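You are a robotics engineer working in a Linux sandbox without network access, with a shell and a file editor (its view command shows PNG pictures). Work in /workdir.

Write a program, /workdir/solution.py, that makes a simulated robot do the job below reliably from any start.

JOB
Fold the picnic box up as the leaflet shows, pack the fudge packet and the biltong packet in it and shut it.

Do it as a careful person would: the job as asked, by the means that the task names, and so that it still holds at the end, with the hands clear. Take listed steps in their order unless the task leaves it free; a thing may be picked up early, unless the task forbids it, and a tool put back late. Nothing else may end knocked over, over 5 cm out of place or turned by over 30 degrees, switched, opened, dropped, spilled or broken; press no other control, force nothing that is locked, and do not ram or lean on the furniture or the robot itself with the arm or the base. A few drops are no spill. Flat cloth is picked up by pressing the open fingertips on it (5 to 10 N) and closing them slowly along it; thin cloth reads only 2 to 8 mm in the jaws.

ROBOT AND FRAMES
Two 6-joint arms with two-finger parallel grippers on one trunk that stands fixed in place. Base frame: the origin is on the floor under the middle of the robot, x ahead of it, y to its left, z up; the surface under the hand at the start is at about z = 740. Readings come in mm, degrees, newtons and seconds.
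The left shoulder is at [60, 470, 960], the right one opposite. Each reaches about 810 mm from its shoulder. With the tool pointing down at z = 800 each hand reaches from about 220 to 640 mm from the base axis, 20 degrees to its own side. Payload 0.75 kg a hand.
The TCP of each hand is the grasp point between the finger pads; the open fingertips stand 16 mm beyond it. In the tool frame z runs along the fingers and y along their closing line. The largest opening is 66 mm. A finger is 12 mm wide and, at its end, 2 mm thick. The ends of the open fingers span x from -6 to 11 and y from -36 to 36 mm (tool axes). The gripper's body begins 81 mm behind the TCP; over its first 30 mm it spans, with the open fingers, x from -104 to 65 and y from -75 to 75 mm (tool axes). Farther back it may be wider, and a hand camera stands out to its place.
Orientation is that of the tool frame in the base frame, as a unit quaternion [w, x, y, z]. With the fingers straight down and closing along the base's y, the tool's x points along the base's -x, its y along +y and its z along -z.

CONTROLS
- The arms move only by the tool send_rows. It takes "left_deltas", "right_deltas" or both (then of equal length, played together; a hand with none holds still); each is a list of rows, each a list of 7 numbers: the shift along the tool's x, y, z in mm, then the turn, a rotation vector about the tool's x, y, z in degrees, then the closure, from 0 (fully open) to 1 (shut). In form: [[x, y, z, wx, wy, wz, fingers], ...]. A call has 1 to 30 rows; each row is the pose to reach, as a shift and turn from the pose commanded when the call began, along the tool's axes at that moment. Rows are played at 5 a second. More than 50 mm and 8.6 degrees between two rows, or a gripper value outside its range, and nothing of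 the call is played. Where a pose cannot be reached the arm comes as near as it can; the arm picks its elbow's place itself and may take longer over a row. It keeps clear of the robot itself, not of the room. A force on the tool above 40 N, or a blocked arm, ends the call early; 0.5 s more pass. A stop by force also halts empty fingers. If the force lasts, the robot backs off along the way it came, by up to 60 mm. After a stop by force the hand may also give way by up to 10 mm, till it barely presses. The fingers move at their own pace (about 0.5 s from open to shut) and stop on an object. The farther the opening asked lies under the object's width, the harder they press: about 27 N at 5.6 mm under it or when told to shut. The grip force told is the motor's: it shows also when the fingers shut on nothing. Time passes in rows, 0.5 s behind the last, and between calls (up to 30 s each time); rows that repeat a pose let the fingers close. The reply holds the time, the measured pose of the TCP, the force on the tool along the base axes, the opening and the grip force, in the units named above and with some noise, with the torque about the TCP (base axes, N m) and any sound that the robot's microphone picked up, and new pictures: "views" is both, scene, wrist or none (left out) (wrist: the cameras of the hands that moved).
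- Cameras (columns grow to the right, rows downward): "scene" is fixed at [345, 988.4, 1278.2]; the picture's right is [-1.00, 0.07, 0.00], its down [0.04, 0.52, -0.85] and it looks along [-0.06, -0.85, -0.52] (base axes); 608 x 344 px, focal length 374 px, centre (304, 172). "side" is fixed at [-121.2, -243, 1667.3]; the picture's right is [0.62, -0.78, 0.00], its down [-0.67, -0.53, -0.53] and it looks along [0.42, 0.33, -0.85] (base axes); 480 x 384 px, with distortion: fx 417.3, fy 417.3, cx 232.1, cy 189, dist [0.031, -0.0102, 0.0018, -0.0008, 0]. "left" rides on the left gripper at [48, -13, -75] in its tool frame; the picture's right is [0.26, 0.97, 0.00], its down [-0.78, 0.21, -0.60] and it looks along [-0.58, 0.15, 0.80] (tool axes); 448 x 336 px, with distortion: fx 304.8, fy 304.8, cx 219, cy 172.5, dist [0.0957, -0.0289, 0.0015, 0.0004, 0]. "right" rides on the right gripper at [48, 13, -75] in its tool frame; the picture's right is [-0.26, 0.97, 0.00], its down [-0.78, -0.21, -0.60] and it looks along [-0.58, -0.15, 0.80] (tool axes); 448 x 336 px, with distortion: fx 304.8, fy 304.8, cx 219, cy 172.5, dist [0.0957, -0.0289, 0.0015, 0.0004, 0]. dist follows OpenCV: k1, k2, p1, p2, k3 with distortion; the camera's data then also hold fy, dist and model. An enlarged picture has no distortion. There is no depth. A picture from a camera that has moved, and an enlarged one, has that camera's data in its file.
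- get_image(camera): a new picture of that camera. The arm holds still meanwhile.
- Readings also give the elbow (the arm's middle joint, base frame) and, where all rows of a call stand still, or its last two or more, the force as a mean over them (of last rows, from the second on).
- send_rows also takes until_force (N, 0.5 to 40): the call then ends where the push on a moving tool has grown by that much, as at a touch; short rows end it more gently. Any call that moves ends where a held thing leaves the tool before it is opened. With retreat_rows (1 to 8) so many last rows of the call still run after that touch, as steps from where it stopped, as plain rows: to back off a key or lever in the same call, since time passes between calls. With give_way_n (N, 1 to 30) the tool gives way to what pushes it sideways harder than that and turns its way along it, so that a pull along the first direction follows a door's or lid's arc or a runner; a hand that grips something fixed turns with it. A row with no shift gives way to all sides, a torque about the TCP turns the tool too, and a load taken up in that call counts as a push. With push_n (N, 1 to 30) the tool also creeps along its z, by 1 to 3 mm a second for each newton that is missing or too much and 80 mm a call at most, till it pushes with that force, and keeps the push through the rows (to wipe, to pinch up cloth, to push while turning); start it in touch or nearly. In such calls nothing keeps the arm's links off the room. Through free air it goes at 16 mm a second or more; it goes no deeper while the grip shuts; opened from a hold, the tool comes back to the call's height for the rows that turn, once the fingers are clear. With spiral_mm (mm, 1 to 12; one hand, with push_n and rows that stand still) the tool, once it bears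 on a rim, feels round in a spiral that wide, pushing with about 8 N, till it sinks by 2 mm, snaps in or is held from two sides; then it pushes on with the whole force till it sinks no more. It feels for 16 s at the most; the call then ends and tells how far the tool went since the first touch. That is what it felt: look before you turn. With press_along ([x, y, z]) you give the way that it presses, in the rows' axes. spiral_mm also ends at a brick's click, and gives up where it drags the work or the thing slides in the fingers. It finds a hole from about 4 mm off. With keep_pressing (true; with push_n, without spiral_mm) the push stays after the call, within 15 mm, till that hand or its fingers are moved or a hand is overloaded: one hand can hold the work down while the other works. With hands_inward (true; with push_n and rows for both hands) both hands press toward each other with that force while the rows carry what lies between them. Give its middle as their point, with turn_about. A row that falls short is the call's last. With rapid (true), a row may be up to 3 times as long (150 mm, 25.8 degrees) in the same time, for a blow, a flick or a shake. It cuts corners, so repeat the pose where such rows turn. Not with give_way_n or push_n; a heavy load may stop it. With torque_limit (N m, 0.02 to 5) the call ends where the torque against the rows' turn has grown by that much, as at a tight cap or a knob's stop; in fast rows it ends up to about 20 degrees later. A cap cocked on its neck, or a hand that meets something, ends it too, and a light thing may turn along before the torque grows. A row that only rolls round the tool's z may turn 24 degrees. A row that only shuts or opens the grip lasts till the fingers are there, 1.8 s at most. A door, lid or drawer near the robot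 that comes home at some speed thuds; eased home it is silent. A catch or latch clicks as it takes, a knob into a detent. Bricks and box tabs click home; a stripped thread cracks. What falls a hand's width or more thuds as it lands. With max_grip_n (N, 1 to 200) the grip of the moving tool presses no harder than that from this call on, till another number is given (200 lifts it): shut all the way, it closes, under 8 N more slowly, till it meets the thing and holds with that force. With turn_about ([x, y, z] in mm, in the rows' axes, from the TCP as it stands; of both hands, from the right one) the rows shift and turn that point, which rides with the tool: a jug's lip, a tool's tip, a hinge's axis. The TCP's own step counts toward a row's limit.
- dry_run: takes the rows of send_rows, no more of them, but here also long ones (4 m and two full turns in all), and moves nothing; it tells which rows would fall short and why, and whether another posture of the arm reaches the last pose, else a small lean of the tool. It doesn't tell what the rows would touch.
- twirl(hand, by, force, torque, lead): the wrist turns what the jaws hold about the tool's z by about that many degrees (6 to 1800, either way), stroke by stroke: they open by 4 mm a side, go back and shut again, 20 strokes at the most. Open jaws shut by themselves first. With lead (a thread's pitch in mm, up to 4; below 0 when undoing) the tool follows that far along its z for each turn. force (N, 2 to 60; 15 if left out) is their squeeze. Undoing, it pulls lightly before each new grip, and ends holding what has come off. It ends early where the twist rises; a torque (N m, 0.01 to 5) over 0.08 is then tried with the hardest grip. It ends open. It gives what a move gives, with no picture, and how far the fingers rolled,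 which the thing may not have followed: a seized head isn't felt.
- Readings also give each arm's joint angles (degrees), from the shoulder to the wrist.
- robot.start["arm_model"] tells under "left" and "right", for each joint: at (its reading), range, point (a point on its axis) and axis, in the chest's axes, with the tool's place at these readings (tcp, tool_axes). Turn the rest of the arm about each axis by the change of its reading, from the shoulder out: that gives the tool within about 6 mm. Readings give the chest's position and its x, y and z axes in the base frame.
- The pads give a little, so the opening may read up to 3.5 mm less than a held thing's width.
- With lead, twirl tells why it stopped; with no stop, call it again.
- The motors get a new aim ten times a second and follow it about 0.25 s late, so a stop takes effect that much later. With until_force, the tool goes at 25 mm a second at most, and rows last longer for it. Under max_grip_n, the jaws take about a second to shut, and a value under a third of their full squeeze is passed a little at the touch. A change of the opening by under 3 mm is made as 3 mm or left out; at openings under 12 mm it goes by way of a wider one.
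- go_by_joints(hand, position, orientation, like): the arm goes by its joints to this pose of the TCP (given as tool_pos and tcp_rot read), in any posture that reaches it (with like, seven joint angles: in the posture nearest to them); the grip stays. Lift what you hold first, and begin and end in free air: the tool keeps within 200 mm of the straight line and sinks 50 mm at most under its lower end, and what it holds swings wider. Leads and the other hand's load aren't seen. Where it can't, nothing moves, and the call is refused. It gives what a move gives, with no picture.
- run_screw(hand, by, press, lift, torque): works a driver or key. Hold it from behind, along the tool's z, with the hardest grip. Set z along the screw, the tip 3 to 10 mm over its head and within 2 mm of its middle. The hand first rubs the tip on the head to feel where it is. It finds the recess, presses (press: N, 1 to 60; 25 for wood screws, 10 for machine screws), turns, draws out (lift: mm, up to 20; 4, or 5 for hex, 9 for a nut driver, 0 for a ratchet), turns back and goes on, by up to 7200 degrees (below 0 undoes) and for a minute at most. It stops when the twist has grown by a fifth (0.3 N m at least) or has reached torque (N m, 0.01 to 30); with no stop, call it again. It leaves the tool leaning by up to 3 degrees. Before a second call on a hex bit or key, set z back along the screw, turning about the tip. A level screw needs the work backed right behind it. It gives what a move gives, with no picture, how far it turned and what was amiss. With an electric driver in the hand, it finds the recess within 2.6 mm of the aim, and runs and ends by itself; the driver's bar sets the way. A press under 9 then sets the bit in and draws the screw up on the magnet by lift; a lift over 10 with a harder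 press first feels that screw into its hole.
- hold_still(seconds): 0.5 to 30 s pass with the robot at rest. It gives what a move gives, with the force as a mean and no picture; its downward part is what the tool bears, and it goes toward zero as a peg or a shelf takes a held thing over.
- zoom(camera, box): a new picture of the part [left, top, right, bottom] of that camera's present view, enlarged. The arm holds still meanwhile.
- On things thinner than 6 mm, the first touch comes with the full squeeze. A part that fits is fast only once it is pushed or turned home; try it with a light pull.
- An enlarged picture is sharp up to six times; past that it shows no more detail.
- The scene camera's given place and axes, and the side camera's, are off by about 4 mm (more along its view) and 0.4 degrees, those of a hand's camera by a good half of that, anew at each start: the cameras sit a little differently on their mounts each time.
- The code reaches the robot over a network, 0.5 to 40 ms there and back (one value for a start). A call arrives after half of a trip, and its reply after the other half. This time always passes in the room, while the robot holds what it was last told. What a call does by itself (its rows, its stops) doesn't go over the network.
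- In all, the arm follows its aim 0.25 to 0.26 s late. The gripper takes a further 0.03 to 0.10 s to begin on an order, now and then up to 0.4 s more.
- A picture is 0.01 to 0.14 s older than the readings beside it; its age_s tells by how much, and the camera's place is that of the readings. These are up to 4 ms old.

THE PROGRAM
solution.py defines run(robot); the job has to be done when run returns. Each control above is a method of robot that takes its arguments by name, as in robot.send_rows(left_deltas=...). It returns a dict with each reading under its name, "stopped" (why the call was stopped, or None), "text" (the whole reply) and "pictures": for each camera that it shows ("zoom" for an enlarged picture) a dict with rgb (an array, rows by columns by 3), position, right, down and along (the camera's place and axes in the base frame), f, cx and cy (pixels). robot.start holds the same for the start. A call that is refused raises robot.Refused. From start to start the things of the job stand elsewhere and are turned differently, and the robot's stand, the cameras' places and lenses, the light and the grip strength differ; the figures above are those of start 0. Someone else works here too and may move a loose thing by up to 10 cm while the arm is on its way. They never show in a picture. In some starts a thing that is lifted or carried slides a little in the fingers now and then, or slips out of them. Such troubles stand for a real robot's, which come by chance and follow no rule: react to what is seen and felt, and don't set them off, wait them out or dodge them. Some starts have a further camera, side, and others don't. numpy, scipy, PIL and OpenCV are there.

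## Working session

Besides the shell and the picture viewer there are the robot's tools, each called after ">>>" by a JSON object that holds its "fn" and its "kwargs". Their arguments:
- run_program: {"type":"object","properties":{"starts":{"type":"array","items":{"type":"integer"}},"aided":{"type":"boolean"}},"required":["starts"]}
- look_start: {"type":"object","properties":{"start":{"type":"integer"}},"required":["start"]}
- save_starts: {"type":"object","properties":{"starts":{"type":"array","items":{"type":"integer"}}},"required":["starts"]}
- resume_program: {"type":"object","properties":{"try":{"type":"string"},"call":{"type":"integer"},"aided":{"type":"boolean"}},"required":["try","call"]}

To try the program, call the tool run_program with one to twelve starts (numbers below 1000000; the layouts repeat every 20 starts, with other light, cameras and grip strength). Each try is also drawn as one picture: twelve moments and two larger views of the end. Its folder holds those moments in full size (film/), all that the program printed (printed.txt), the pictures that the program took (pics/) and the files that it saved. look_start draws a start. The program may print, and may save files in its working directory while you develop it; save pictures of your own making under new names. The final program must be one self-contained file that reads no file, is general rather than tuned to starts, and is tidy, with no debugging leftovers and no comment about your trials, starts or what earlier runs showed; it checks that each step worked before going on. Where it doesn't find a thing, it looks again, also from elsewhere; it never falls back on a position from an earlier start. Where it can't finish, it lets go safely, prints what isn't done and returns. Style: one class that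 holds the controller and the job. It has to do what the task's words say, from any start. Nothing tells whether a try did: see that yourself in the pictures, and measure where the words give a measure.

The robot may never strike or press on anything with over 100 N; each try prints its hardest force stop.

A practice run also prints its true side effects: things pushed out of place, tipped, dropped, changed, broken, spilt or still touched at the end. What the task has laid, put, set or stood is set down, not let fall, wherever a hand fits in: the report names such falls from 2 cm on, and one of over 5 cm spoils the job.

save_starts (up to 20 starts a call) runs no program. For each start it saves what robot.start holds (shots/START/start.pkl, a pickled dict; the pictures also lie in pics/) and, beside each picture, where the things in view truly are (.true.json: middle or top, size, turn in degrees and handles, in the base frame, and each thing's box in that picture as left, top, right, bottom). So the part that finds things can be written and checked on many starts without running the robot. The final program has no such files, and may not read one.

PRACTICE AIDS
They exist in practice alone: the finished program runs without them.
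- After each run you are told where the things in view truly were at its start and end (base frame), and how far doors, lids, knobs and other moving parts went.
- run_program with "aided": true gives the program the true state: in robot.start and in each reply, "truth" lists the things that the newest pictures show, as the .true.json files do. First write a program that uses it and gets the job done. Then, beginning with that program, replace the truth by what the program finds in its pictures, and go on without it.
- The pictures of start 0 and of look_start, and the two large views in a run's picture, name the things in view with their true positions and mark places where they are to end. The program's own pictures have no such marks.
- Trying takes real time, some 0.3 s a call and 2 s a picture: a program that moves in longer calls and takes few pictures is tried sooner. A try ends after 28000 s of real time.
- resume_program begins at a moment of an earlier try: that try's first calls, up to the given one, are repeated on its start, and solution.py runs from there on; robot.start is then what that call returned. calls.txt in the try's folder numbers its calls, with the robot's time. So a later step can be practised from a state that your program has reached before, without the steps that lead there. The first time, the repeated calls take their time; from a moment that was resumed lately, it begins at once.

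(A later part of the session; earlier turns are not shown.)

```bash
cd /workdir; cat src/p1.py src/p3.py
```

```text
"""Fold the picnic box as its leaflet shows, pack the two packets in it and shut it.

Lengths are in mm, angles in degrees, forces in N. The box frame has its origin on the table under
the middle of the floor panel, u across the box (away from the robot), v toward the lid and z up.
"""
import math
import re
from functools import partial
from itertools import islice, product
from types import SimpleNamespace

import cv2
import numpy as np
from scipy.optimize import least_squares
from scipy.spatial.transform import Rotation


def vec(*values):
    return np.array(values, float)


def sin(angle):
    return math.sin(math.radians(angle))


def cos(angle):
    return math.cos(math.radians(angle))


def atan2(y, x):
    return math.degrees(math.atan2(y, x))


def norm(v):
    return float(np.linalg.norm(v))


def rot(turn):
    """The matrix of a rotation vector."""
    return cv2.Rodrigues(np.radians(np.asarray(turn, float)))[0]


def unrot(matrix):
    """The rotation vector of a matrix."""
    axis = vec(matrix[2, 1] - matrix[1, 2], matrix[0, 2] - matrix[2, 0], matrix[1, 0] - matrix[0, 1]) / 2
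    return axis * atan2(norm(axis), (np.trace(matrix) - 1) / 2) / max(norm(axis), 1e-12)


def rx(angle):
    return rot((angle, 0, 0))


def ry(angle):
    return rot((0, angle, 0))


def rz(angle):
    return rot((0, 0, angle))


def to(point=None, rotation=None, gap=None, force=None):
    """A waypoint of a fingertip, with the force that it is to exert. What is left out stays as it was."""
    return point, rotation, gap, force


def mirrored(outline, across=1, along=1):
    return [(u * across, v * along) for u, v in outline]


def cuboid(low, high, count=2):
    """Points along the edges of a cuboid."""
    grid = np.stack(np.meshgrid(*[np.linspace(0, 1, count)] * 3), -1).reshape(-1, 3)
    return vec(*low) + grid[(grid % 1 == 0).sum(1) >= 2] * (vec(*high) - vec(*low))


TABLE = 740.0
NONE, UP = vec(0, 0, 0), vec(0, 0, 1)
DOWN = np.diag([-1.0, 1.0, -1.0])

# The arms: six joints, soft and with friction.
JOINT_RANGE = vec((-175, 175), (-104, 70), (2, 178), (-175, 175), (-105, 126), (-175, 175))
UPPER_ARM, FOREARM, HAND = vec(60, 0, 300), 300.0, 200.0
STIFFNESS = np.radians(vec(60, 265, 227, 60, 45, 10.4))  # N m per degree
FRICTION = vec(0.24, 0, 0.44, 0.13, 0.13, 0.3)  # degrees by which a joint trails its command
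LOAD_FRICTION = vec(0, 1.3, 0, 0, 0, 0)  # more of that for each metre of the hand's lever
SAG = vec(0, 2.2, 1.7, 2.6, 1.35, 0)  # degrees by which a joint hangs for each metre of that lever
WIDEST = 66.0
HAND_SHAPE = np.vstack([
    cuboid((-22, -75, -111), (27, 75, -81), 9),
    cuboid((-104, -24, -152), (-25, 24, -104), 5),
    cuboid((-32, -35, -230), (32, 35, -120), 5),
    *[np.linspace((tip, 35 * side, 16), (root, 61 * side, -75), 8)
      for side in (1, -1) for tip, root in ((-2.5, -20), (7.5, 25))]])
FINGER = vec(*[(x, y, z) for z, xs, ys in ((17, (-4, 9), (32, 37)), (-40, (-20, 25), (32, 55))) for x in xs for y in ys])
HAND_CAMERA = cuboid((39, 3, -97), (62, 23, -68), 3)
SHELF_FRONT, SHELF_BOTTOM, SHELF_TOP = 158.0, 790.0, 833.0
KEEP_OUT = 19.0  # the robot's own margin round its shelf
LEAFLET_LEAN, LEAFLET_HEIGHT = 0.364, 270.0
# Spread of what is calibrated: joint zeros, shoulder place, camera place, camera turn.
CALIBRATION_MEAN = vec(0, 0, 0, 0, 0, 0, 2, 0, 1, 0, 0, 0, 0, 0, 0)
CALIBRATION_SPREAD = vec(1, 1, 1, 3, 3, 3, 4, 4, 4, 2.5, 2.5, 2.5, 0.25, 0.25, 0.25)

# The blank. Each panel: its parent, a point on its crease, the crease's axis and its outline.
CARD = 2.8
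SIDE = [(86.5, -88.3), (139.7, -88.3), (139.7, 88.3), (86.5, 88.3)]
EAR = [(89.5, 88.2), (137.7, 88.2), (137.7, 128), (127.7, 147.5), (89.5, 147.5)]
WING = [(82.2, 151), (90, 152.5), (99.5, 158.5), (109, 169), (118, 183), (126.7, 200), (126.7, 293), (82.2, 310.5)]
INNER = [(30, -202.5), (32.5, -205.3), (63.5, -205.3), (66, -202.5), (81.5, -202.5), (83.7, -151.3)]
PANELS = {
    "floor": (None, None, None, [(-86.5, -91.5), (86.5, -91.5), (86.5, 91.7), (-86.5, 91.7)]),
    "far side": ("floor", (86.5, 0), (0, -1), SIDE),
    "near side": ("floor", (-86.5, 0), (0, 1), mirrored(SIDE, -1)),
    "far back ear": ("far side", (0, 88.2), (1, 0), EAR),
    "near back ear": ("near side", (0, 88.2), (1, 0), mirrored(EAR, -1)),
    "far front ear": ("far side", (0, -88.2), (-1, 0), mirrored(EAR, 1, -1)),
    "near front ear": ("near side", (0, -88.2), (-1, 0), mirrored(EAR, -1, -1)),
    "front wall": ("floor", (0, -91.5), (-1, 0), [(-88, -144.5), (88, -144.5), (88, -91.5), (-88, -91.5)]),
    "wall top": ("front wall", (0, -144.5), (-1, 0), [(-84, -151.3), (84, -151.3), (84, -144.5), (-84, -144.5)]),
    "inner wall": ("wall top", (0, -151.3), (-1, 0), INNER + mirrored(INNER, -1)[::-1]),
    "back wall": ("floor", (0, 91.7), (1, 0), [(-86.5, 91.7), (86.5, 91.7), (86.5, 144.7), (-86.5, 144.7)]),
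    "lid": ("back wall", (0, 144.7), (1, 0), [(-82.2, 144.7), (82.2, 144.7), (82.2, 318.1), (-82.2, 318.1)]),
    "far wing": ("lid", (82.2, 0), (0, -1), WING),
    "near wing": ("lid", (-82.2, 0), (0, 1), mirrored(WING, -1)),
    "flap": ("lid", (0, 318.1), (1, 0), [(-77.5, 318.1), (77.5, 318.1), (65.7, 361.5), (-65.7, 361.5)]),
}
SPRINGY = "far side", "near side", "inner wall"  # the walls that can lean inward
LOCKED = {"far side": 90, "near side": 90, "far front ear": 90, "near front ear": 90, "front wall": 90, "wall top": 81, "inner wall": 99}
FAR_NEAR = {1: "far", -1: "near"}
PACKETS = {"biltong": vec(120, 50, 22), "fudge": vec(110, 45, 22)}
PACKET_PLACES = {"biltong": 32, "fudge": -34}  # u of each packet in the box
PACKET_GRIP = 5.5

# The packets wait beyond PARKING_Y. That sets the box's lowest y while the tray is folded, while the wings are,
# and while it is packed.
TRAY_Y, WING_Y, PACKING_Y, PARKING_Y, HIGHEST_Y = 42.0, -82.0, -45.0, -190.0, 140.0
# The v of the left and of the right hand while they look at a part of the box.
WATCH_TRAY, WATCH_FRONT, WATCH_LID, WATCH_BOX, WATCH_SHUT = (170, -170), (170, -240), (400, 0), (300, -170), (120, -170)
# The places that they look from in turn: how far aside, how much farther apart, how high and how much leaning.
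STANCES = [(70, 0, 300, 42), (0, 0, 200, 50), (-70, -20, 290, 40), (0, 40, 320, 42), (50, -20, 240, 50)]


class PicnicBoxJob:
    """The controller of both arms, the reading of the hand cameras and the job itself."""

    def __init__(self, robot):
        self.robot = robot
        self.reading = robot.start
        self.left, self.right = self.arms = [self.new_arm("left", 1), self.new_arm("right", -1)]
        self.rims = {name: self.rim_points(panel[3]) for name, panel in PANELS.items()}
        self.surveys = []
        self.leaflet_x, self.edge_x, self.end_y = math.inf, -math.inf, -math.inf  # the free part of the table
        self.box = None  # x, y and yaw of the box frame
        self.folds = {name: 0.0 for name in PANELS if name != "floor"}
        self.expected = {}  # the folds that were worked on since the last look
        self.watched = None  # from where the box was last seen, as long as no hand has moved since
        self.alarm = vec(0, 0)  # the last place from which the box seemed to have been moved
        self.packets = {}  # x, y and yaw of each
        self.landing = None  # while a packet is carried: the fingertips' height at which it stands on the table
        self.creased, self.clicked = set(), False

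    # ---- Moving the arms ----

    def call(self, control, **arguments):
        try:
            self.reading = getattr(self.robot, control)(**arguments)
        except self.robot.Refused as refusal:
            raise RuntimeError(str(refusal)) from None
        self.clicked |= "click" in str(self.reading.get("heard", ""))
        return self.reading

    def relax(self, arm):
        """Take the measured pose as the aim."""
        arm.q, arm.force, arm.load, arm.trail = self.read_joints(arm), NONE, np.zeros(6), np.zeros(6)

    def resync(self, arm):
        """Take it as the command too, as the robot does at a stop."""
        self.relax(arm)
        arm.command, arm.zeroed = self.read_pose(arm), False

    def rezero(self, arm):
        """Command the present aim as an absolute pose, so that the rows start from a known one again."""
        arm.trim = np.zeros(6)
        arm.command = point, rotation = self.links(arm, self.leading(arm))[:2]
        x, y, z, w = Rotation.from_matrix(rotation).as_quat().tolist()
        self.call("go_by_joints", hand=arm.name, position=point.tolist(), orientation=[w, x, y, z],
                  like=list(self.reading[arm.name + "_joint angles"]))
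        arm.zeroed = True

    def row(self, arm, point, rotation, gap, force=NONE, finger=0):
        """One step of a path: joint angles, opening, force, and how far that force bends the joints."""
        q = self.joints_for(arm, point - rotation @ self.tip(finger, gap), rotation)
        return q, gap, force, self.torques(arm, q, force, self.tip(finger, gap)) / STIFFNESS

    def line(self, arm, aims, finger=0, mm=25, newtons=5):
        """The rows that take a fingertip straight from waypoint to waypoint."""
        last, rows = (*self.tip_pose(arm, finger), arm.gap, arm.force), []
        for aim in aims:
            aim = [old if new is None else new for old, new in zip(last, aim)]
            shift, turn, widening, push = aim[0] - last[0], unrot(last[1].T @ aim[1]), aim[2] - last[2], aim[3] - last[3]
            count = math.ceil(max(1e-6, norm(shift) / mm, norm(turn) / 6.5, abs(widening) / 22, norm(push) / newtons))
            rows += [self.row(arm, last[0] + shift * s, last[1] @ rot(turn * s), last[2] + widening * s, last[3] + push * s, finger)
                     for s in np.arange(1, count + 1) / count]
            last = aim
        return rows

    def swing(self, arm, start, end, gap):
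        """The rows that take the joints evenly from one posture to another."""
        poses = [self.links(arm, start + (end - start) * s)[:2] for s in np.linspace(0, 1, 9)]
        count = math.ceil(8 * max(max(1e-6, norm(b[0] - a[0]) / 40, norm(unrot(a[1].T @ b[1])) / 7.5) for a, b in zip(poses, poses[1:])))
        return [(start + (end - start) * s, gap, NONE, np.zeros(6)) for s in np.arange(1, count + 1) / count]

    def still(self, arm, count=1, gap=None):
        return [(arm.q, arm.gap if gap is None else gap, arm.force, arm.load)] * count

    def leading(self, arm):
        """The angles to command so that the soft, sticky joints come to their aim."""
        lever = self.torques(arm, arm.q, -UP)
        return arm.q + arm.load - SAG * lever + arm.trail * (FRICTION + LOAD_FRICTION * np.abs(lever)) + arm.trim

    def command_for(self, arm, row):
        """Make this row the aim. Returns the pose to command, kept off the robot's shelf."""
        q, arm.gap, arm.force, load = row
        arm.trail = np.clip(arm.trail + (q + load - arm.q - arm.load) / 0.12, -1, 1)
        arm.q, arm.load = q, load
        q = self.leading(arm)
        (point, rotation), hand = self.links(arm, q)[:2], self.hand_points(arm, q, False)
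        ahead = next((x for x in np.arange(0, 6, 0.5) if self.from_shelf(hand + (x, 0, 0)) > KEEP_OUT), 6)
        self.tight(arm, ahead)  # dbg
        return point + (ahead, 0, 0), rotation

    def play(self, *moves, **options):
        """Play (arm, rows) pairs together. A stop raises, unless it is only that the fingers lost touch with the card."""
        self.watched = None
        while any(rows for _, rows in moves):
            done, deltas, ends = 0, {arm.name + "_deltas": [] for arm, _ in moves}, []
            starts = last = [arm.command for arm, _ in moves]
            while len(ends) <= 26 and any(rows[done:] for _, rows in moves):
                poses = [self.command_for(arm, (rows[done:] or self.still(arm))[0]) for arm, rows in moves]
                steps = [(b[0] - a[0], unrot(a[1].T @ b[1])) for a, b in zip(last, poses)]
                count = math.ceil(max(max(1e-6, norm(shift) / 48, norm(turn) / 8.4) for shift, turn in steps))
                for (arm, _), start, (point, rotation), (shift, turn) in zip(moves, starts, last, steps):
                    deltas[arm.name + "_deltas"] += [
                        [*(start[1].T @ (point + shift * s - start[0])).tolist(), *unrot(start[1].T @ rotation @ rot(turn * s)).tolist(),
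                         float(np.clip(1 - arm.gap / WIDEST, 0, 1))] for s in np.arange(1, count + 1) / count]
                ends += [done] * count
                done, last = done + 1, poses
            final = not any(rows[done:] for _, rows in moves)
            reply = self.call("send_rows", **deltas, **{key: value for key, value in options.items() if final or key != "views"})
            for (arm, _), pose in zip(moves, last):
                arm.command = pose
            if reply["stopped"] and "left the tool" in reply["stopped"] and not self.landing:
                for arm in self.arms:
                    arm.command, arm.zeroed = self.read_pose(arm), False
                done = ends[int(re.search(r"row (\d+)", reply["stopped"])[1]) - 1]
                moves = [(arm, next((rows[done:] for mover, rows in moves if mover is arm), None) or self.still(arm)) for arm in self.arms]
                continue
            if reply["stopped"]:
                for arm in self.arms:
                    self.resync(arm)
                raise RuntimeError(reply["stopped"])
            short = next((f"{key}: {value}" for key, value in reply.items() if "out of reach" in key), None)
            if short:
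                for (arm, _), (point, rotation) in zip(moves, starts):
                    delta = deltas[arm.name + "_deltas"][int(re.search(r"row (\d+)", short)[1]) - 1]
                    arm.command, arm.zeroed = (point + rotation @ delta[:3], rotation @ rot(delta[3:6])), False
                    self.relax(arm)
                raise RuntimeError(short)
            moves = [(arm, rows[done:]) for arm, rows in moves]

    def move(self, arm, *aims, finger=0, mm=25, newtons=5, **options):
        self.play((arm, self.line(arm, aims, finger, mm, newtons)), **options)

    def settle(self, *arms):
        """Trim the commands until the free hands have come to their aims."""
        for _ in range(3):
            off = [arm for arm in arms if norm(self.tip_error(arm)) > 1.2]
            if not off:
                return
            for arm in off:
                lag = arm.q - self.read_joints(arm)
                lag *= np.abs(lag) > 0.08
                arm.trail = np.where(lag != 0, np.sign(lag), arm.trail)
                arm.trim = np.clip(arm.trim + 0.8 * lag, -2, 2)
            self.play(*[(arm, self.still(arm)) for arm in off])

    def free_height(self):
        """A height for the fingertips that clears the box."""
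        top = TABLE if self.box is None else np.vstack(self.panels(self.box, self.folds))[:, 2].max()
        return max(top + 35, TABLE + 90)

    def rise(self, *arms):
        """Take the load off these hands and lift them straight up until they are clear."""
        moves, height = [], self.free_height()
        for arm in arms:
            point = min((self.tip_pose(arm, finger)[0] for finger in (1, -1)), key=lambda tip: tip[2])
            aims = [to(force=NONE)] * bool(arm.force.any())
            aims += [to(self.tip_pose(arm)[0] + UP * (height - point[2]))] * bool(point[2] < height - 8)
            moves.append((arm, self.line(arm, aims, newtons=10)))
        self.play(*moves)
        for arm in arms:
            if not arm.zeroed:
                self.rezero(arm)

    def fly(self, *goals, **options):
        """Bring free hands, each given with a fingertip's pose, an opening and that finger, above the box to there."""
        self.rise(*[goal[0] for goal in goals])
        moves, height = [], self.free_height()
        for arm, point, rotation, gap, finger in goals:
            end = self.row(arm, vec(*point[:2], max(point[2], height)), rotation, gap, NONE, finger)[0]
            routes = [self.swing(arm, arm.q, end, gap)]
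            for lift in (50, 100):
                middle, turned = self.true_pose(arm, (arm.q + end) / 2)
                if min(self.room(arm, row[0]) for row in routes[-1]) < 0:
                    via = self.joints_for(arm, middle + UP * lift, turned)
                    routes.append(self.swing(arm, arm.q, via, gap) + self.swing(arm, via, end, gap))
            moves.append((arm, routes[-1] + routes[-1][-1:]))
        self.play(*moves, **options)

    def hop(self, *goals):
        """The same, and then straight down to the pose. The first approach after a look checks that the box has stayed."""
        options = {"views": "wrist"} if self.watched else {}
        self.fly(*goals, **options)
        self.check_box()
        self.play(*[(arm, self.line(arm, [to(point)], finger, 20)) for arm, point, _, _, finger in goals], **options)
        self.check_box()
        self.settle(*[goal[0] for goal in goals])
```

```bash
cd /workdir; cat src/p7.py; cat src/p5.py
```

```text
    # ---- The packets ----

    def grips(self, pose, pitch, roll, spare):
        """The tool's rotations, each with the last joint's angle, at which the hand has room to take a packet."""
        point = vec(*pose[:2], TABLE + 6)
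        rotations = [rz(pose[2] + flip) @ ry(pitch) @ rx(roll) @ DOWN for flip in (0, 180)]
        return [(self.row(self.right, point, rotation, 0)[0][5], rotation) for rotation in rotations
                if all(self.room_at(self.right, point + z * UP, rotation) > spare for z in (0, 70))]

    def grasp_for(self, pick, put, spare=2):
        """The tool's rotations, leaning as little as can be, that take a packet at one pose and set it down at another."""
        for pitch, roll in sorted(product((0, 12, -12, 24, -24), (0, 6, -6, 12, -12)), key=lambda o: abs(o[0]) + 3 * abs(o[1])):
            pairs = product(self.grips(pick, pitch, roll, 3), self.grips(put, pitch, 0, spare))
            for (first, taking), (last, setting) in sorted(pairs, key=lambda pair: abs(pair[0][0] - pair[1][0])):
                if abs(first - last) < 170 and np.trace(taking.T @ setting) > -0.7:
                    return taking, setting
        return None

    @staticmethod
    def overlap(pose, size, other, other_size):
        """Whether two rectangles on the table, each given by its pose and size, overlap."""
        rectangles = [(tuple(p[:2].tolist()), tuple(float(side) for side in s[:2]), float(p[2])) for p, s in ((pose, size), (other, other_size))]
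        return cv2.rotatedRectangleIntersection(*rectangles)[0] != cv2.INTERSECT_NONE

    def crowds(self, name, pose, other, span=96):
        """Whether the other packet, at that pose, leaves fingers of this span no room round this one."""
        other_size = next(size for key, size in PACKETS.items() if key != name)
        return self.overlap(pose, (PACKETS[name][0] + 16, span), other, other_size)

    def carry(self, name, put, floor, height):
        """Pick a packet up, carry it this high and set it down at a pose, on a floor this high."""
        arm, width = self.right, PACKETS[name][1]
        for _ in range(4):
            aimed = self.packets[name]
            rotations = self.grasp_for(aimed, put)
            if not rotations:
                raise RuntimeError(f"the {name} packet is out of reach")
            self.hop((arm, vec(*aimed[:2], TABLE + 60), rotations[0], WIDEST, 0))
            self.play((arm, self.still(arm)), views="wrist")
            view = self.view_of(arm, self.reading["pictures"][arm.name])
            if not self.find_packet(name, [view], 40):
                self.seek_packet(name)
            elif norm(self.packets[name] - aimed) < 8:
                break
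        else:
            raise RuntimeError(f"the {name} packet is not under the hand")
        pick, low = self.packets[name], TABLE + 6 + 30 * abs(rotations[0][2, 1])
        self.move(arm, to(vec(*pick[:2], low + 28), rz(pick[2] - aimed[2]) @ rotations[0]), mm=10)
        self.settle(arm)
        self.move(arm, to(vec(*pick[:2], low)), mm=8, until_force=12)
        self.play((arm, self.still(arm, 8, 0)), max_grip_n=PACKET_GRIP)
        self.note("gripped", arm, 0)  # dbg
        self.landing = low
        for step in (partial(self.move, arm, to(vec(*pick[:2], low + height), force=UP), mm=15),
                     partial(self.move, arm, to(vec(*put[:2], low + height), rotations[1]), mm=20), partial(self.settle, arm),
                     partial(self.move, arm, to(vec(*put[:2], low + floor + 24)), mm=10)):
            self.check_grip(arm, width - 6, width + 10, f"the {name} packet")
            step()
        self.check_grip(arm, width - 6, width + 10, f"the {name} packet")
        self.note("carried", arm, 0)  # dbg
        self.move(arm, to(vec(*put[:2], low + floor + 6)), to(vec(*put[:2], low + floor - 1), force=NONE), mm=8, until_force=14)
        self.note("set down", arm, 0)  # dbg
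        self.packets[name], self.landing = put, None
        self.play((arm, self.still(arm, 3, width + 10)))
        self.move(arm, to(vec(*put[:2], TABLE + 90)), mm=15, max_grip_n=200)

    def cornered(self, name):
        return not self.grasp_for(self.packets[name], vec(390, PACKING_Y, 90))

    def draw_clear(self, name):
        """A packet lies too near the shelf or the leaflets for a grasp: draw it off by a light touch on its top."""
        arm, top = self.right, vec(*self.packets[name][:2], TABLE + PACKETS[name][2])
        way = vec(np.sign(350 - top[0]), 0, 0)
        rotations = [ry(lean) @ rz(turn) @ DOWN for lean in (0, 8, -8, 16, -16, 24, -24) for turn in (0, 180, 90, -90)]
        rotation = max(rotations, key=lambda turned: min(8, *(self.room_at(arm, top + shift, turned) for shift in (NONE, 70 * UP, 40 * way))))
        self.hop((arm, top + 12 * UP, rotation, 0, 0))
        self.move(arm, to(top), to(force=-4 * UP), to(force=2 * way - 4 * UP), to(top + 40 * way), mm=5, newtons=2)
        self.note("drawn", arm, 0)  # dbg
        self.move(arm, to(force=NONE), to(top + 40 * way + 12 * UP), mm=6, newtons=3)

    def in_the_way(self):
        return [name for name, pose in self.packets.items() if self.packet_corners(name, pose)[0][:, 1].max() > PARKING_Y]

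    def parking_spots(self, name, other, slack=0):
        """The free places for a packet beyond the box's working area that the hand can serve, the nearest first."""
        blank = cv2.minAreaRect(((np.vstack(self.panels(self.box, self.folds)) - self.at(0, 0, 0)) @ rz(self.box[2]))[:, :2].astype(np.float32))
        blank_pose, pose, spots = vec(*self.at(*blank[0], 0)[:2], self.box[2] + blank[2]), self.packets[name], []
        for x, y, yaw in product(range(240, 520, 10), range(0, 160, 8), (0, 90)):
            half = np.abs(rz(yaw) @ PACKETS[name]) / 2
            spot = vec(x, PARKING_Y - half[1] - 9 - y, yaw)
            if (self.edge_x + 8 < x - half[0] and x + half[0] < self.leaflet_x - 15 - slack and spot[1] - half[1] > self.end_y - 6
                    and not self.crowds(name, spot, other, 96 + 2 * slack) and not self.overlap(spot, PACKETS[name] + 16, blank_pose, blank[1])):
                spots.append(spot)
        spots.sort(key=lambda spot: norm(spot[:2] - pose[:2]) + 40 * abs(sin(spot[2] - pose[2])) + 2 * max(0, 290 - spot[0]))
        return (spot for spot in spots[:80] if self.grasp_for(pose, spot, 9) and self.grasp_for(spot, vec(390, PACKING_Y, 90)))

    def park(self):
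        """Move a packet out of the box's working area, or make room for one, so that the other can still follow."""
        blocking = self.in_the_way()
        for name in filter(self.cornered, blocking):
            return self.draw_clear(name)
        for slack, name in [*product((10, 0), blocking), *product((10,), set(PACKETS) - set(blocking))]:
            other = next(key for key in PACKETS if key != name)
            for spot in islice(self.parking_spots(name, self.packets[other]), 20):
                if other not in blocking or next(self.parking_spots(other, spot, slack), None) is not None:
                    return self.carry(name, spot, 0, 30)
        raise RuntimeError("there is no room to put a packet aside")

    def place_for(self, name):
        return vec(*self.at(PACKET_PLACES[name], 0, 0)[:2], self.box[2] + 90)

    def packed(self, name):
        """Whether a packet lies in the box, clear of the walls and of the place of one that is still to come."""
        corners = (self.packet_corners(name, self.packets[name])[0] - self.at(0, 0, 0)) @ rz(self.box[2])
        waiting = list(PACKETS)[list(PACKETS).index(name) + 1:]
        return (np.abs(corners[:, :2]) < 74).all() and not any(self.crowds(key, self.place_for(key), self.packets[name], 62) for key in waiting)

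    def pack(self, name):
        if self.cornered(name):
            return self.draw_clear(name)
        self.look(WATCH_BOX)
        self.station(PACKING_Y, [(self.right, (u, 0, 9), (12, 0, -90), 0, 0) for u in PACKET_PLACES.values()], WATCH_BOX)
        self.carry(name, self.place_for(name), CARD, 68)

    # ---- The job ----

    def back_off(self):
        """Set down what is carried, let go and lift both hands clear."""
        for arm in self.arms:
            self.relax(arm)
        for step in [partial(self.let_go, arm) for arm in self.arms] + [partial(self.rise, arm) for arm in self.arms]:
            for _ in range(2):
                try:
                    step()
                    break
                except RuntimeError as error:
                    self.note("trouble", "backing off: " + str(error))  # dbg
                    for arm in self.arms:
                        self.relax(arm)
        self.landing = None

    def let_go(self, arm):
        point, rotation = self.tip_pose(arm)
        gap, picked = self.reading[arm.name + "_finger_gap"], arm is self.right and self.landing
        carrying = picked and gap > 35 and self.reading["right_grasp_force"] > 1.5
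        if picked or point[2] < self.free_height() - 8:
            arm.gap = gap - 6 * bool(carrying)
            self.move(arm, to(vec(*point[:2], self.landing + CARD) if carrying else point + 3 * UP), mm=6)
            self.play((arm, self.still(arm, 2, min(WIDEST, self.reading[arm.name + "_finger_gap"] + 14))))
            self.move(arm, to(self.tip_pose(arm)[0] - 30 * rotation[:, 2]), mm=10, max_grip_n=200)

    def achieve(self, look, done, attempt, tries=4):
        """Look, and make attempts at a step for as long as it is not seen to be done."""
        trouble = "it does not stay as it should"
        for remaining in range(tries, -1, -1):
            look()
            if done():
                return
            try:
                if remaining:
                    attempt()
            except RuntimeError as error:
                self.note("trouble", str(error))  # dbg
                trouble = str(error)
                self.back_off()
        raise RuntimeError(trouble)

    def steps(self):
        """The steps of the job, in the leaflet's order: a name, how to look, whether it is done, one attempt, and how many."""
        tray, front, lid, box = (partial(self.look, watch) for watch in (WATCH_TRAY, WATCH_FRONT, WATCH_LID, WATCH_SHUT))
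        folded = lambda name, angle: lambda: self.folds[name] > angle
        creased = lambda name, angle: lambda: name in self.creased and self.folds[name] > angle
        clear = "clear the working area", lambda: [self.seek_packet(name) for name in PACKETS], lambda: not self.in_the_way(), self.park, 8
        return [
            clear,
            ("bring the blank into reach", tray, lambda: len(self.surveys) > 1, self.recalibrate, 3),
            ("raise the far side", tray, folded("far side", 65), partial(self.fold_side, 1, 140), 5),
            *[(f"fold the {FAR_NEAR[k]} side", tray, creased(f"{FAR_NEAR[k]} side", 80), partial(self.fold_side, k, 162), 5) for k in (-1, 1)],
            *[(f"fold the {FAR_NEAR[k]} {name} ear", tray, creased(f"{FAR_NEAR[k]} {name} ear", 80), partial(self.fold_ear, k, end), 4)
              for k in (1, -1) for name, end in (("front", -1), ("back", 1))],
            clear,
            ("roll the front wall over the ears", front, self.locked, self.fold_front, 12),
            ("fold the back wall and the flap", lid, creased("back wall", -5), self.fold_back, 5),
            clear,
            *[(f"fold the {FAR_NEAR[k]} wing", lid, creased(f"{FAR_NEAR[k]} wing", 89), partial(self.fold_wing, k), 5) for k in (1, -1)],
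            ("lift the lid off the table", lid, lambda: self.lid_edge_height() > 20, self.lift_lid, 3),
            *[(f"pack the {name} packet", partial(self.seek_packet, name), partial(self.packed, name), partial(self.pack, name), 5) for name in PACKETS],
            ("shut the lid", box, self.shut, self.shut_lid, 4),
        ]

    def recalibrate(self):
        """Draw the blank to where it is folded, and calibrate once more there."""
        self.station(TRAY_Y, self.side_poses(1), WATCH_TRAY)
        if not self.calibrate(self.close_ups()):
            raise RuntimeError("the pictures of the blank do not agree")

    def run(self):
        steps = self.steps()
        try:
            for arm in self.arms:
                self.rezero(arm)
            self.survey()
            while steps:
                self.note("step", steps[0][0])  # dbg
                self.achieve(*steps[0][1:])
                del steps[0]
            print("The box is folded, packed and shut.")
        except RuntimeError as error:
            self.note("gave up", str(error))  # dbg
            print(f"Stopped: {error}. Not done: {', '.join(dict.fromkeys(step[0] for step in steps))}.")
            try:
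                self.back_off()
            except RuntimeError as error:
                print(f"The hands could not be lifted clear: {error}")


def run(robot):
    PicnicBoxJob(robot).run()
    def snap(self, *poses):
        """Take a picture with each of these hands, given with its fingertips' pose."""
        self.fly(*[(arm, point, rotation, WIDEST, 0) for arm, point, rotation in poses], views="wrist")
        return [self.view_of(arm, self.reading["pictures"][arm.name]) for arm, _, _ in poses]

    def overview(self, shift=0):
        """Six views of the table from high up."""
        views = []
        for poses in ((((320, 330, 1075), ry(28)), ((320, -230, 1075), ry(28))),
                      (((360, 170, 1055), rx(-30) @ rz(90)), ((360, -200, 1055), rx(30) @ rz(-90))),
                      (((360, 430, 1035), rx(-5) @ rz(-90)), ((330, -70, 1035), ry(20) @ rx(15)))):
            views += self.snap(*[(arm, vec(*point) + (0, shift, 0), turn @ DOWN) for arm, (point, turn) in zip(self.arms, poses)])
        return views

    def close_ups(self):
        """Six views of the flat blank, each with the hand turned in another way."""
        views = []
        for pair in (((0, 130, rx(-5) @ rz(-90)), (0, -50, rx(10) @ rz(90))),
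                     ((20, 250, rx(-30) @ ry(15)), (20, -110, rx(35) @ ry(15))),
                     ((0, 280, rx(-10) @ rz(90)), (0, -190, rx(35) @ rz(-90)))):
            poses = []
            for arm, (u, v, turn) in zip(self.arms, pair):
                x, y, z = self.at(u, v, 0) - turn @ DOWN @ (arm.mount[0] + 290 * arm.mount[1][:, 2] - self.tip())
                while y > 0 and self.room_at(arm, vec(np.clip(x, 290, 380), y, z), turn @ DOWN) < 0:
                    y -= 20
                poses.append((arm, vec(np.clip(x, 290, 380), y, z), turn @ DOWN))
            views += self.snap(*poses)
        return views

    def calibrate(self, views):
        """Add these views of the flat blank to the calibration. Tells whether they agree well enough for that."""
        sights = [sight for sight in (self.sight_blank(view, self.box) for view in views) if sight]
        survey, fixes = SimpleNamespace(box=self.box, sights=sights), [arm.fix for arm in self.arms]
        self.surveys.append(survey)
        while all(sum(sight.view.arm is arm for sight in sights) >= 2 for arm in self.arms) and len(sights) >= 0.55 * len(views):
            self.adjust()
            worst = int(np.argmax([sight.error for sight in sights]))
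            self.note("calibrate", np.array([sight.error for sight in sights]), survey.box)  # dbg
            if sights[worst].error < 3.5:
                self.box = survey.box
                for view in views:
                    view.eye, view.axes = self.camera_pose(view.arm, view.q)
                return True
            del sights[worst]
        self.surveys.pop()
        self.left.fix, self.right.fix = fixes
        return False

    # ---- Finding things ----

    def find_blank(self, views):
        self.box, area = self.match(views, "card", lambda pose: self.panels(pose, self.folds), vec(340, 140, 0), 240, np.arange(-60, 61, 4), 6)
        return area > 60000

    def measure_table(self, views):
        """Find the table's near edge, its right end and the foot of the leaflets."""
        places = self.grid(vec(100, -700), (600, 350), 2)
        table, white, ground = (sum(self.sample(view, view.colours[name], places) for view in views) for name in ("table", "white", "ground"))

        def border(profile):
            total = np.cumsum(profile)
            return 2 * np.flatnonzero(total >= total.max() - 0.2 * np.abs(profile).max())[[0, -1]].mean() + 1

        self.leaflet_x = 100 + border((table - white)[250:].sum(0))
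        self.edge_x = 100 + border((ground + 0.02 - table)[250:400].sum(0))
        self.end_y = -700 + border((ground + 0.02 - table)[:, 90:190].sum(1))

    def find_packet(self, name, views, reach=400):
        """Find a packet within reach of where it was last seen. Tells whether it is there."""
        solid = partial(self.packet_corners, name)
        pose, area = self.match(views, name, solid, self.packets.get(name, vec(360, -100, 0)), reach, np.arange(-90, 90, 10), 4)
        if area < 2500:
            return False
        self.packets[name] = self.match(views, name, solid, pose, 8, np.arange(-8, 8.1, 2), 1)[0]
        self.note("packet", name, self.packets[name], area)  # dbg
        return True

    def survey(self):
        """Find the blank, the packets and the free part of the table, and calibrate the arms on the blank."""
        for shift in (0, 60, -60, 0):
            views = self.overview(shift)
            if self.find_blank(views):
                views += self.close_ups()
                if self.calibrate(views) and all(self.find_packet(name, views) for name in PACKETS):
                    return self.measure_table(views)
        raise RuntimeError("the blank or a packet cannot be seen")

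    @staticmethod
    def fold_range(name):
        return (-60, 105) if "ear" in name else (0, 125) if "wing" in name or name == "flap" else (0, 100) if name in SPRINGY else (0, 92)

    def surprise(self, folds):
        """How far these folds are from what was expected, counted as an area of misfit."""
        changes = np.abs([folds[name] - angle for name, angle in self.expected.items()])
        return (changes + np.minimum(5 * changes, 120)).sum()

    def scan_folds(self, views, box):
        """Guesses at the folds that were worked on: as expected, and where the box's outline best fits these views."""
        yield {**self.folds, **self.expected}
        corner, shape = box[:2] - (270, 330), (270, 180)
        places = self.grid(corner, shape, 3)
        seen = [self.sample(view, self.evidence(view, "card"), places) for view in views]
        seen = [cv2.erode(np.maximum(image, 0), None) * self.on_table(places) - cv2.erode(np.maximum(-image, 0), None) for image in seen]

        def score(folds):
            panels = self.panels(box, folds)
            return sum(9 * (image * self.paint([self.shadow(view.eye, panel) for panel in panels], corner, shape, 3)).sum()
                       for view, image in zip(views, seen)) - self.surprise(folds)

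        for share in (1, 0.5, 0) if self.expected else ():
            folds = {name: angle + share * (self.expected.get(name, angle) - angle) for name, angle in self.folds.items()}
            for name in list(self.expected) * 2:
                folds = max(({**folds, name: angle} for angle in (folds[name], *range(*self.fold_range(name), 5))), key=score)
            yield folds

    def fit_box(self, views, box):
        """The best fit of the box's pose and folds, begun at this pose."""
        fits = []
        for folds in self.scan_folds(views, box):
            spread = [0.01] * 6 + [6, 6, 2] + [5 if name in self.expected else 2 if abs(angle) > 2 else 0.5 for name, angle in folds.items()]
            fit = self.fit(views, box, folds, spread, (14, 8, 5, 3))
            if fit:
                fit.cost = sum(sum(self.mismatch(view, fit.box, fit.folds, 1)) for view in views) + self.surprise(fit.folds)
                self.note("fit", fit.box, fit.agreeing, fit.wrong, fit.cost, fit.unsure[6:9], [fit.folds[n] for n in self.expected])  # dbg
                fits.append(fit)
                if fit.cost < 100:
                    break
        return min(fits, key=lambda fit: fit.cost, default=None)

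    def read_box(self, views):
        """Bring the box's pose and folds up to date from these views. Tells whether they show it well enough."""
        box, folds = self.box, {**self.folds, **self.expected}
        for reach in (0, 24, 180):
            if reach:
                box = self.match(views, "card", lambda pose: self.panels(pose, folds), self.box, reach, np.arange(-8, 9) * (1 + reach / 90), 4)[0]
            fit = self.fit_box(views, box)
            if fit and fit.wrong < 200 and fit.agreeing > 40:
                self.box = fit.box
                if (fit.unsure[6:9] > (1.5, 1.5, 0.7)).any():
                    return False
                self.folds, self.expected = {name: np.clip(angle, *self.fold_range(name)) for name, angle in fit.folds.items()}, {}
                return True
        return False

    def look(self, watch):
        """Look at the box with both hands from two places; where it is not seen well, from others, and with all folds in doubt."""
        views = []
        for attempt, (u, v, z, lean) in enumerate(STANCES * (self.watched != watch)):
            views = views[-2:] + self.snap(*[
                (arm, vec(np.clip(self.box[0] + u * arm.side, 260, 440), self.box[1] + place + v * arm.side, TABLE + z),
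                 rx(-arm.side * lean) @ rz(90 * arm.side) @ DOWN) for arm, place in zip(self.arms, watch)])
            if attempt > 2:
                self.expected = {**self.folds, **self.expected}
            if attempt and self.read_box(views):
                self.watched = watch
                break
        if self.watched != watch:
            raise RuntimeError("the box cannot be made out")

    def check_box(self):
        """Raise if the pictures of the last reading show the table where the box should be."""
        for arm in self.arms:
            if arm.name in self.reading.get("pictures", {}):
                missing = self.mismatch(self.view_of(arm, self.reading["pictures"][arm.name]), self.box, self.folds, 4)[0]
                self.note("missing", missing)  # dbg
                if missing > 600 and norm(self.box[:2] - self.alarm) > 6:
                    self.expected, self.alarm = {}, self.box[:2]
                    raise RuntimeError("the box has been moved")

    def seek_packet(self, name):
        """Look for a packet from above, first where it was and then all over the table."""
        y = min(self.packets[name][1] - 130, 0)
        if not self.find_packet(name, self.snap((self.right, vec(np.clip(self.packets[name][0], 290, 420), y, 980), rx(45) @ rz(-90) @ DOWN)), 160):
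            if not any(self.find_packet(name, self.overview(shift), 500) for shift in (0, -100)):
                raise RuntimeError(f"the {name} packet cannot be seen")
```

```bash
cd /workdir; awk -F'[][]' '$2>=328 && $2<=400' runs/057_start13/out.txt | cut -c1-260
```

```text
      moved picnic box [391.0, 87.0, 741.0] -2.0 -> [403.0, 87.0, 741.0] 2.0 tilt 0
      moved picnic box [397.0, 72.0, 741.0] 1.0 -> [394.0, 63.0, 741.0] 1.0 tilt 0
      moved picnic box [394.0, 63.0, 741.0] 1.0 -> [389.0, 53.0, 742.0] 0.0 tilt 0
      moved picnic box [389.0, 55.0, 742.0] -1.0 -> [388.0, 64.0, 742.0] -1.0 tilt 0
      moved picnic box [388.0, 64.0, 741.0] -1.0 -> [385.0, 71.0, 742.0] 0.0 tilt 0
      moved picnic box [385.0, 71.0, 742.0] 0.0 -> [385.0, 82.0, 742.0] 0.0 tilt 0
      moved picnic box [384.0, 80.0, 742.0] -1.0 -> [383.0, 71.0, 742.0] 0.0 tilt 0
      moved picnic box [383.0, 71.0, 741.0] 0.0 -> [376.0, 67.0, 741.0] 0.0 tilt 0
      moved picnic box [376.0, 67.0, 741.0] 0.0 -> [367.0, 61.0, 741.0] -1.0 tilt 0
      moved picnic box [367.0, 61.0, 741.0] -1.0 -> [359.0, 54.0, 742.0] -1.0 tilt 0
      moved picnic box [359.0, 54.0, 742.0] -1.0 -> [351.0, 48.0, 741.0] -2.0 tilt 0
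      moved picnic box [351.0, 48.0, 741.0] -2.0 -> [342.0, 42.0, 741.0] -3.0 tilt 0
[332] t=596 fit [337.6 49.0 -1.6] 431 0.0 0.0 [0.2 0.2 0.1] ()
[332] look ok [337.6 49.0 -1.6] err [-0.4 0.3 0.1] fbe:7 nbe:6 | true fs:90 ns:90 fbe:93 nbe:94 ffe:90 nfe:90 fw:90 wt:81 iw:98
[332] t=596 real=1922 STEP fold the back wall and the flap | fs:90 ns:90 fbe:93 nbe:94 ffe:90 nfe:90 fw:90 wt:81 iw:98 [0.4 -0.3 -0.1]
[334] t=600 fit [337.4 48.2 -2.0] 445 0.0 0.0 [0.3 0.2 0.1] ()
[334] look ok [337.4 48.2 -2.0] err [-0.6 -0.5 -0.3] fbe:7 nbe:5 nfe:-6 | true fs:90 ns:90 fbe:93 nbe:94 ffe:90 nfe:90 fw:90 wt:81 iw:98
[335] t=604 missing 0.0
[336] t=605 missing 0.0
[344] t=618 engaged L + [-1.5 360.4 -1.1] - [-1.7 311.6 12.1] err [-2.9 -1.8 -1.0] F [-1.7 4.9 -0.8] gap 50.5 gf 2.2
[345] t=620 stroke 0 40 5 L + [-1.7 305.2 138.4] - [-2.4 257.4 151.6] err [-2.8 -6.7 -1.3] F [1.0 -0.6 -2.1] gap 49.6 gf 0.0 | fs:90 ns:90 fbe:93 nbe:93 ffe:90 nfe:90 fw:90 wt:81 iw:98 [0.6 -0.5 0.3]
[346] t=624 released | fs:90 ns:90 fbe:93 nbe:93 ffe:90 nfe:90 fw:90 wt:81 iw:98 [0.6 -0.5 0.6]
[348] t=627 engaged L + [0.1 359.6 -0.7] - [-0.5 310.9 12.4] err [-4.3 -2.6 -0.6] F [-3.3 7.2 -0.6] gap 50.5 gf 2.6
[349] t=628 stroke 0 40 6 L + [-1.2 303.7 138.9] - [-2.0 255.9 152.1] err [-3.3 -8.3 -0.8] F [-0.8 -0.0 -2.7] gap 49.6 gf 0.1 | fs:90 ns:90 fbe:93 nbe:93 ffe:90 nfe:90 fw:90 wt:81 iw:98 [-0.4 -0.5 0.3]
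[350] t=633 released | fs:90 ns:90 fbe:93 nbe:93 ffe:90 nfe:90 fw:90 wt:81 iw:98 [-0.4 -0.5 0.3]
[351] t=633 TROUBLE the lid slips off the finger | fs:90 ns:90 fbe:93 nbe:93 ffe:90 nfe:90 fw:90 wt:81 iw:98 [-0.4 -0.5 0.3]
[361] t=647 fit [335.9 41.9 -1.9] 341 1273.5 6061.2 [0.3 0.3 0.1] (3.7 -4.6 62.2)
[361] t=647 fit [335.9 42.3 -1.8] 415 0.0 316.2 [0.3 0.3 0.1] (4.2 -5.7 4.2)
[361] t=647 fit [335.9 42.3 -1.8] 415 0.0 316.2 [0.3 0.3 0.1] (4.2 -5.7 4.2)
[361] t=647 fit [335.9 42.1 -1.8] 412 0.0 316.8 [0.3 0.3 0.1] (3.9 -5.0 0.4)
[361] look ok [335.9 42.3 -1.8] err [-0.2 -1.4 -0.1] fbe:7 nbe:5 nfe:-6 bw:4 fl:3 | true fs:90 ns:90 fbe:93 nbe:93 ffe:90 nfe:90 fw:90 wt:81 iw:98
[362] t=653 missing 180.0
[363] t=654 missing 0.0
[370] t=667 flap gripped L + [2.1 299.8 111.5] - [2.1 299.8 111.5] err [0.1 -0.1 -0.4] F [-0.7 -0.0 1.8] gap 0.0 gf 22.7 | fs:90 ns:90 fbe:93 nbe:93 ffe:90 nfe:90 fw:90 wt:81 iw:98 [0.2 -0.6 0.4]
[371] t=667 TROUBLE the flap is not between the fingers | fs:90 ns:90 fbe:93 nbe:93 ffe:90 nfe:90 fw:90 wt:81 iw:98 [0.2 -0.6 0.4]
[377] t=677 fit [334.0 37.4 -1.9] 330 1379.2 6484.4 [0.3 0.3 0.1] (2.8 -2.6 67.5)
[377] t=677 fit [333.9 37.4 -1.9] 402 0.0 314.5 [0.3 0.3 0.1] (3.8 -4.9 3.6)
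[377] t=677 fit [333.9 37.4 -1.9] 402 0.0 314.5 [0.3 0.3 0.1] (3.8 -4.9 3.6)
[377] t=677 fit [333.9 37.3 -1.9] 401 0.0 314.5 [0.3 0.3 0.1] (3.6 -4.3 1.2)
[377] look ok [333.9 37.3 -1.9] err [-0.3 -0.3 -0.2] fbe:7 nbe:4 nfe:-7 bw:4 | true fs:90 ns:90 fbe:93 nbe:93 ffe:90 nfe:90 fw:90 wt:81 iw:98
[378] t=682 missing 63.0
[379] t=683 missing 0.0
[388] t=698 flap gripped L + [1.7 298.4 111.5] - [1.7 298.4 111.5] err [0.8 -0.5 -0.4] F [0.7 -0.2 1.4] gap 0.0 gf 23.0 | fs:90 ns:90 fbe:93 nbe:93 ffe:90 nfe:90 fw:90 wt:81 iw:98 [0.3 0.3 0.2]
[389] t=698 TROUBLE the flap is not between the fingers | fs:90 ns:90 fbe:93 nbe:93 ffe:90 nfe:90 fw:90 wt:81 iw:98 [0.3 0.3 0.2]
[395] t=708 fit [333.4 35.6 -2.0] 348 1327.5 6248.5 [0.3 0.3 0.1] (3.0 -2.4 62.5)
[395] t=708 fit [333.3 35.4 -2.0] 410 0.0 312.8 [0.3 0.3 0.1] (3.4 -4.3 3.5)
[395] t=708 fit [333.3 35.4 -2.0] 410 0.0 312.8 [0.3 0.3 0.1] (3.4 -4.3 3.5)
[395] t=708 fit [333.3 35.4 -2.0] 410 0.0 312.8 [0.3 0.3 0.1] (3.4 -4.3 3.5)
[395] look ok [333.3 35.4 -2.0] err [-0.8 -0.2 -0.3] fbe:7 nbe:4 nfe:-7 bw:3 fl:3 | true fs:90 ns:90 fbe:93 nbe:93 ffe:90 nfe:90 fw:90 wt:81 iw:98
[396] t=713 missing 54.0
[397] t=715 missing 0.0
```

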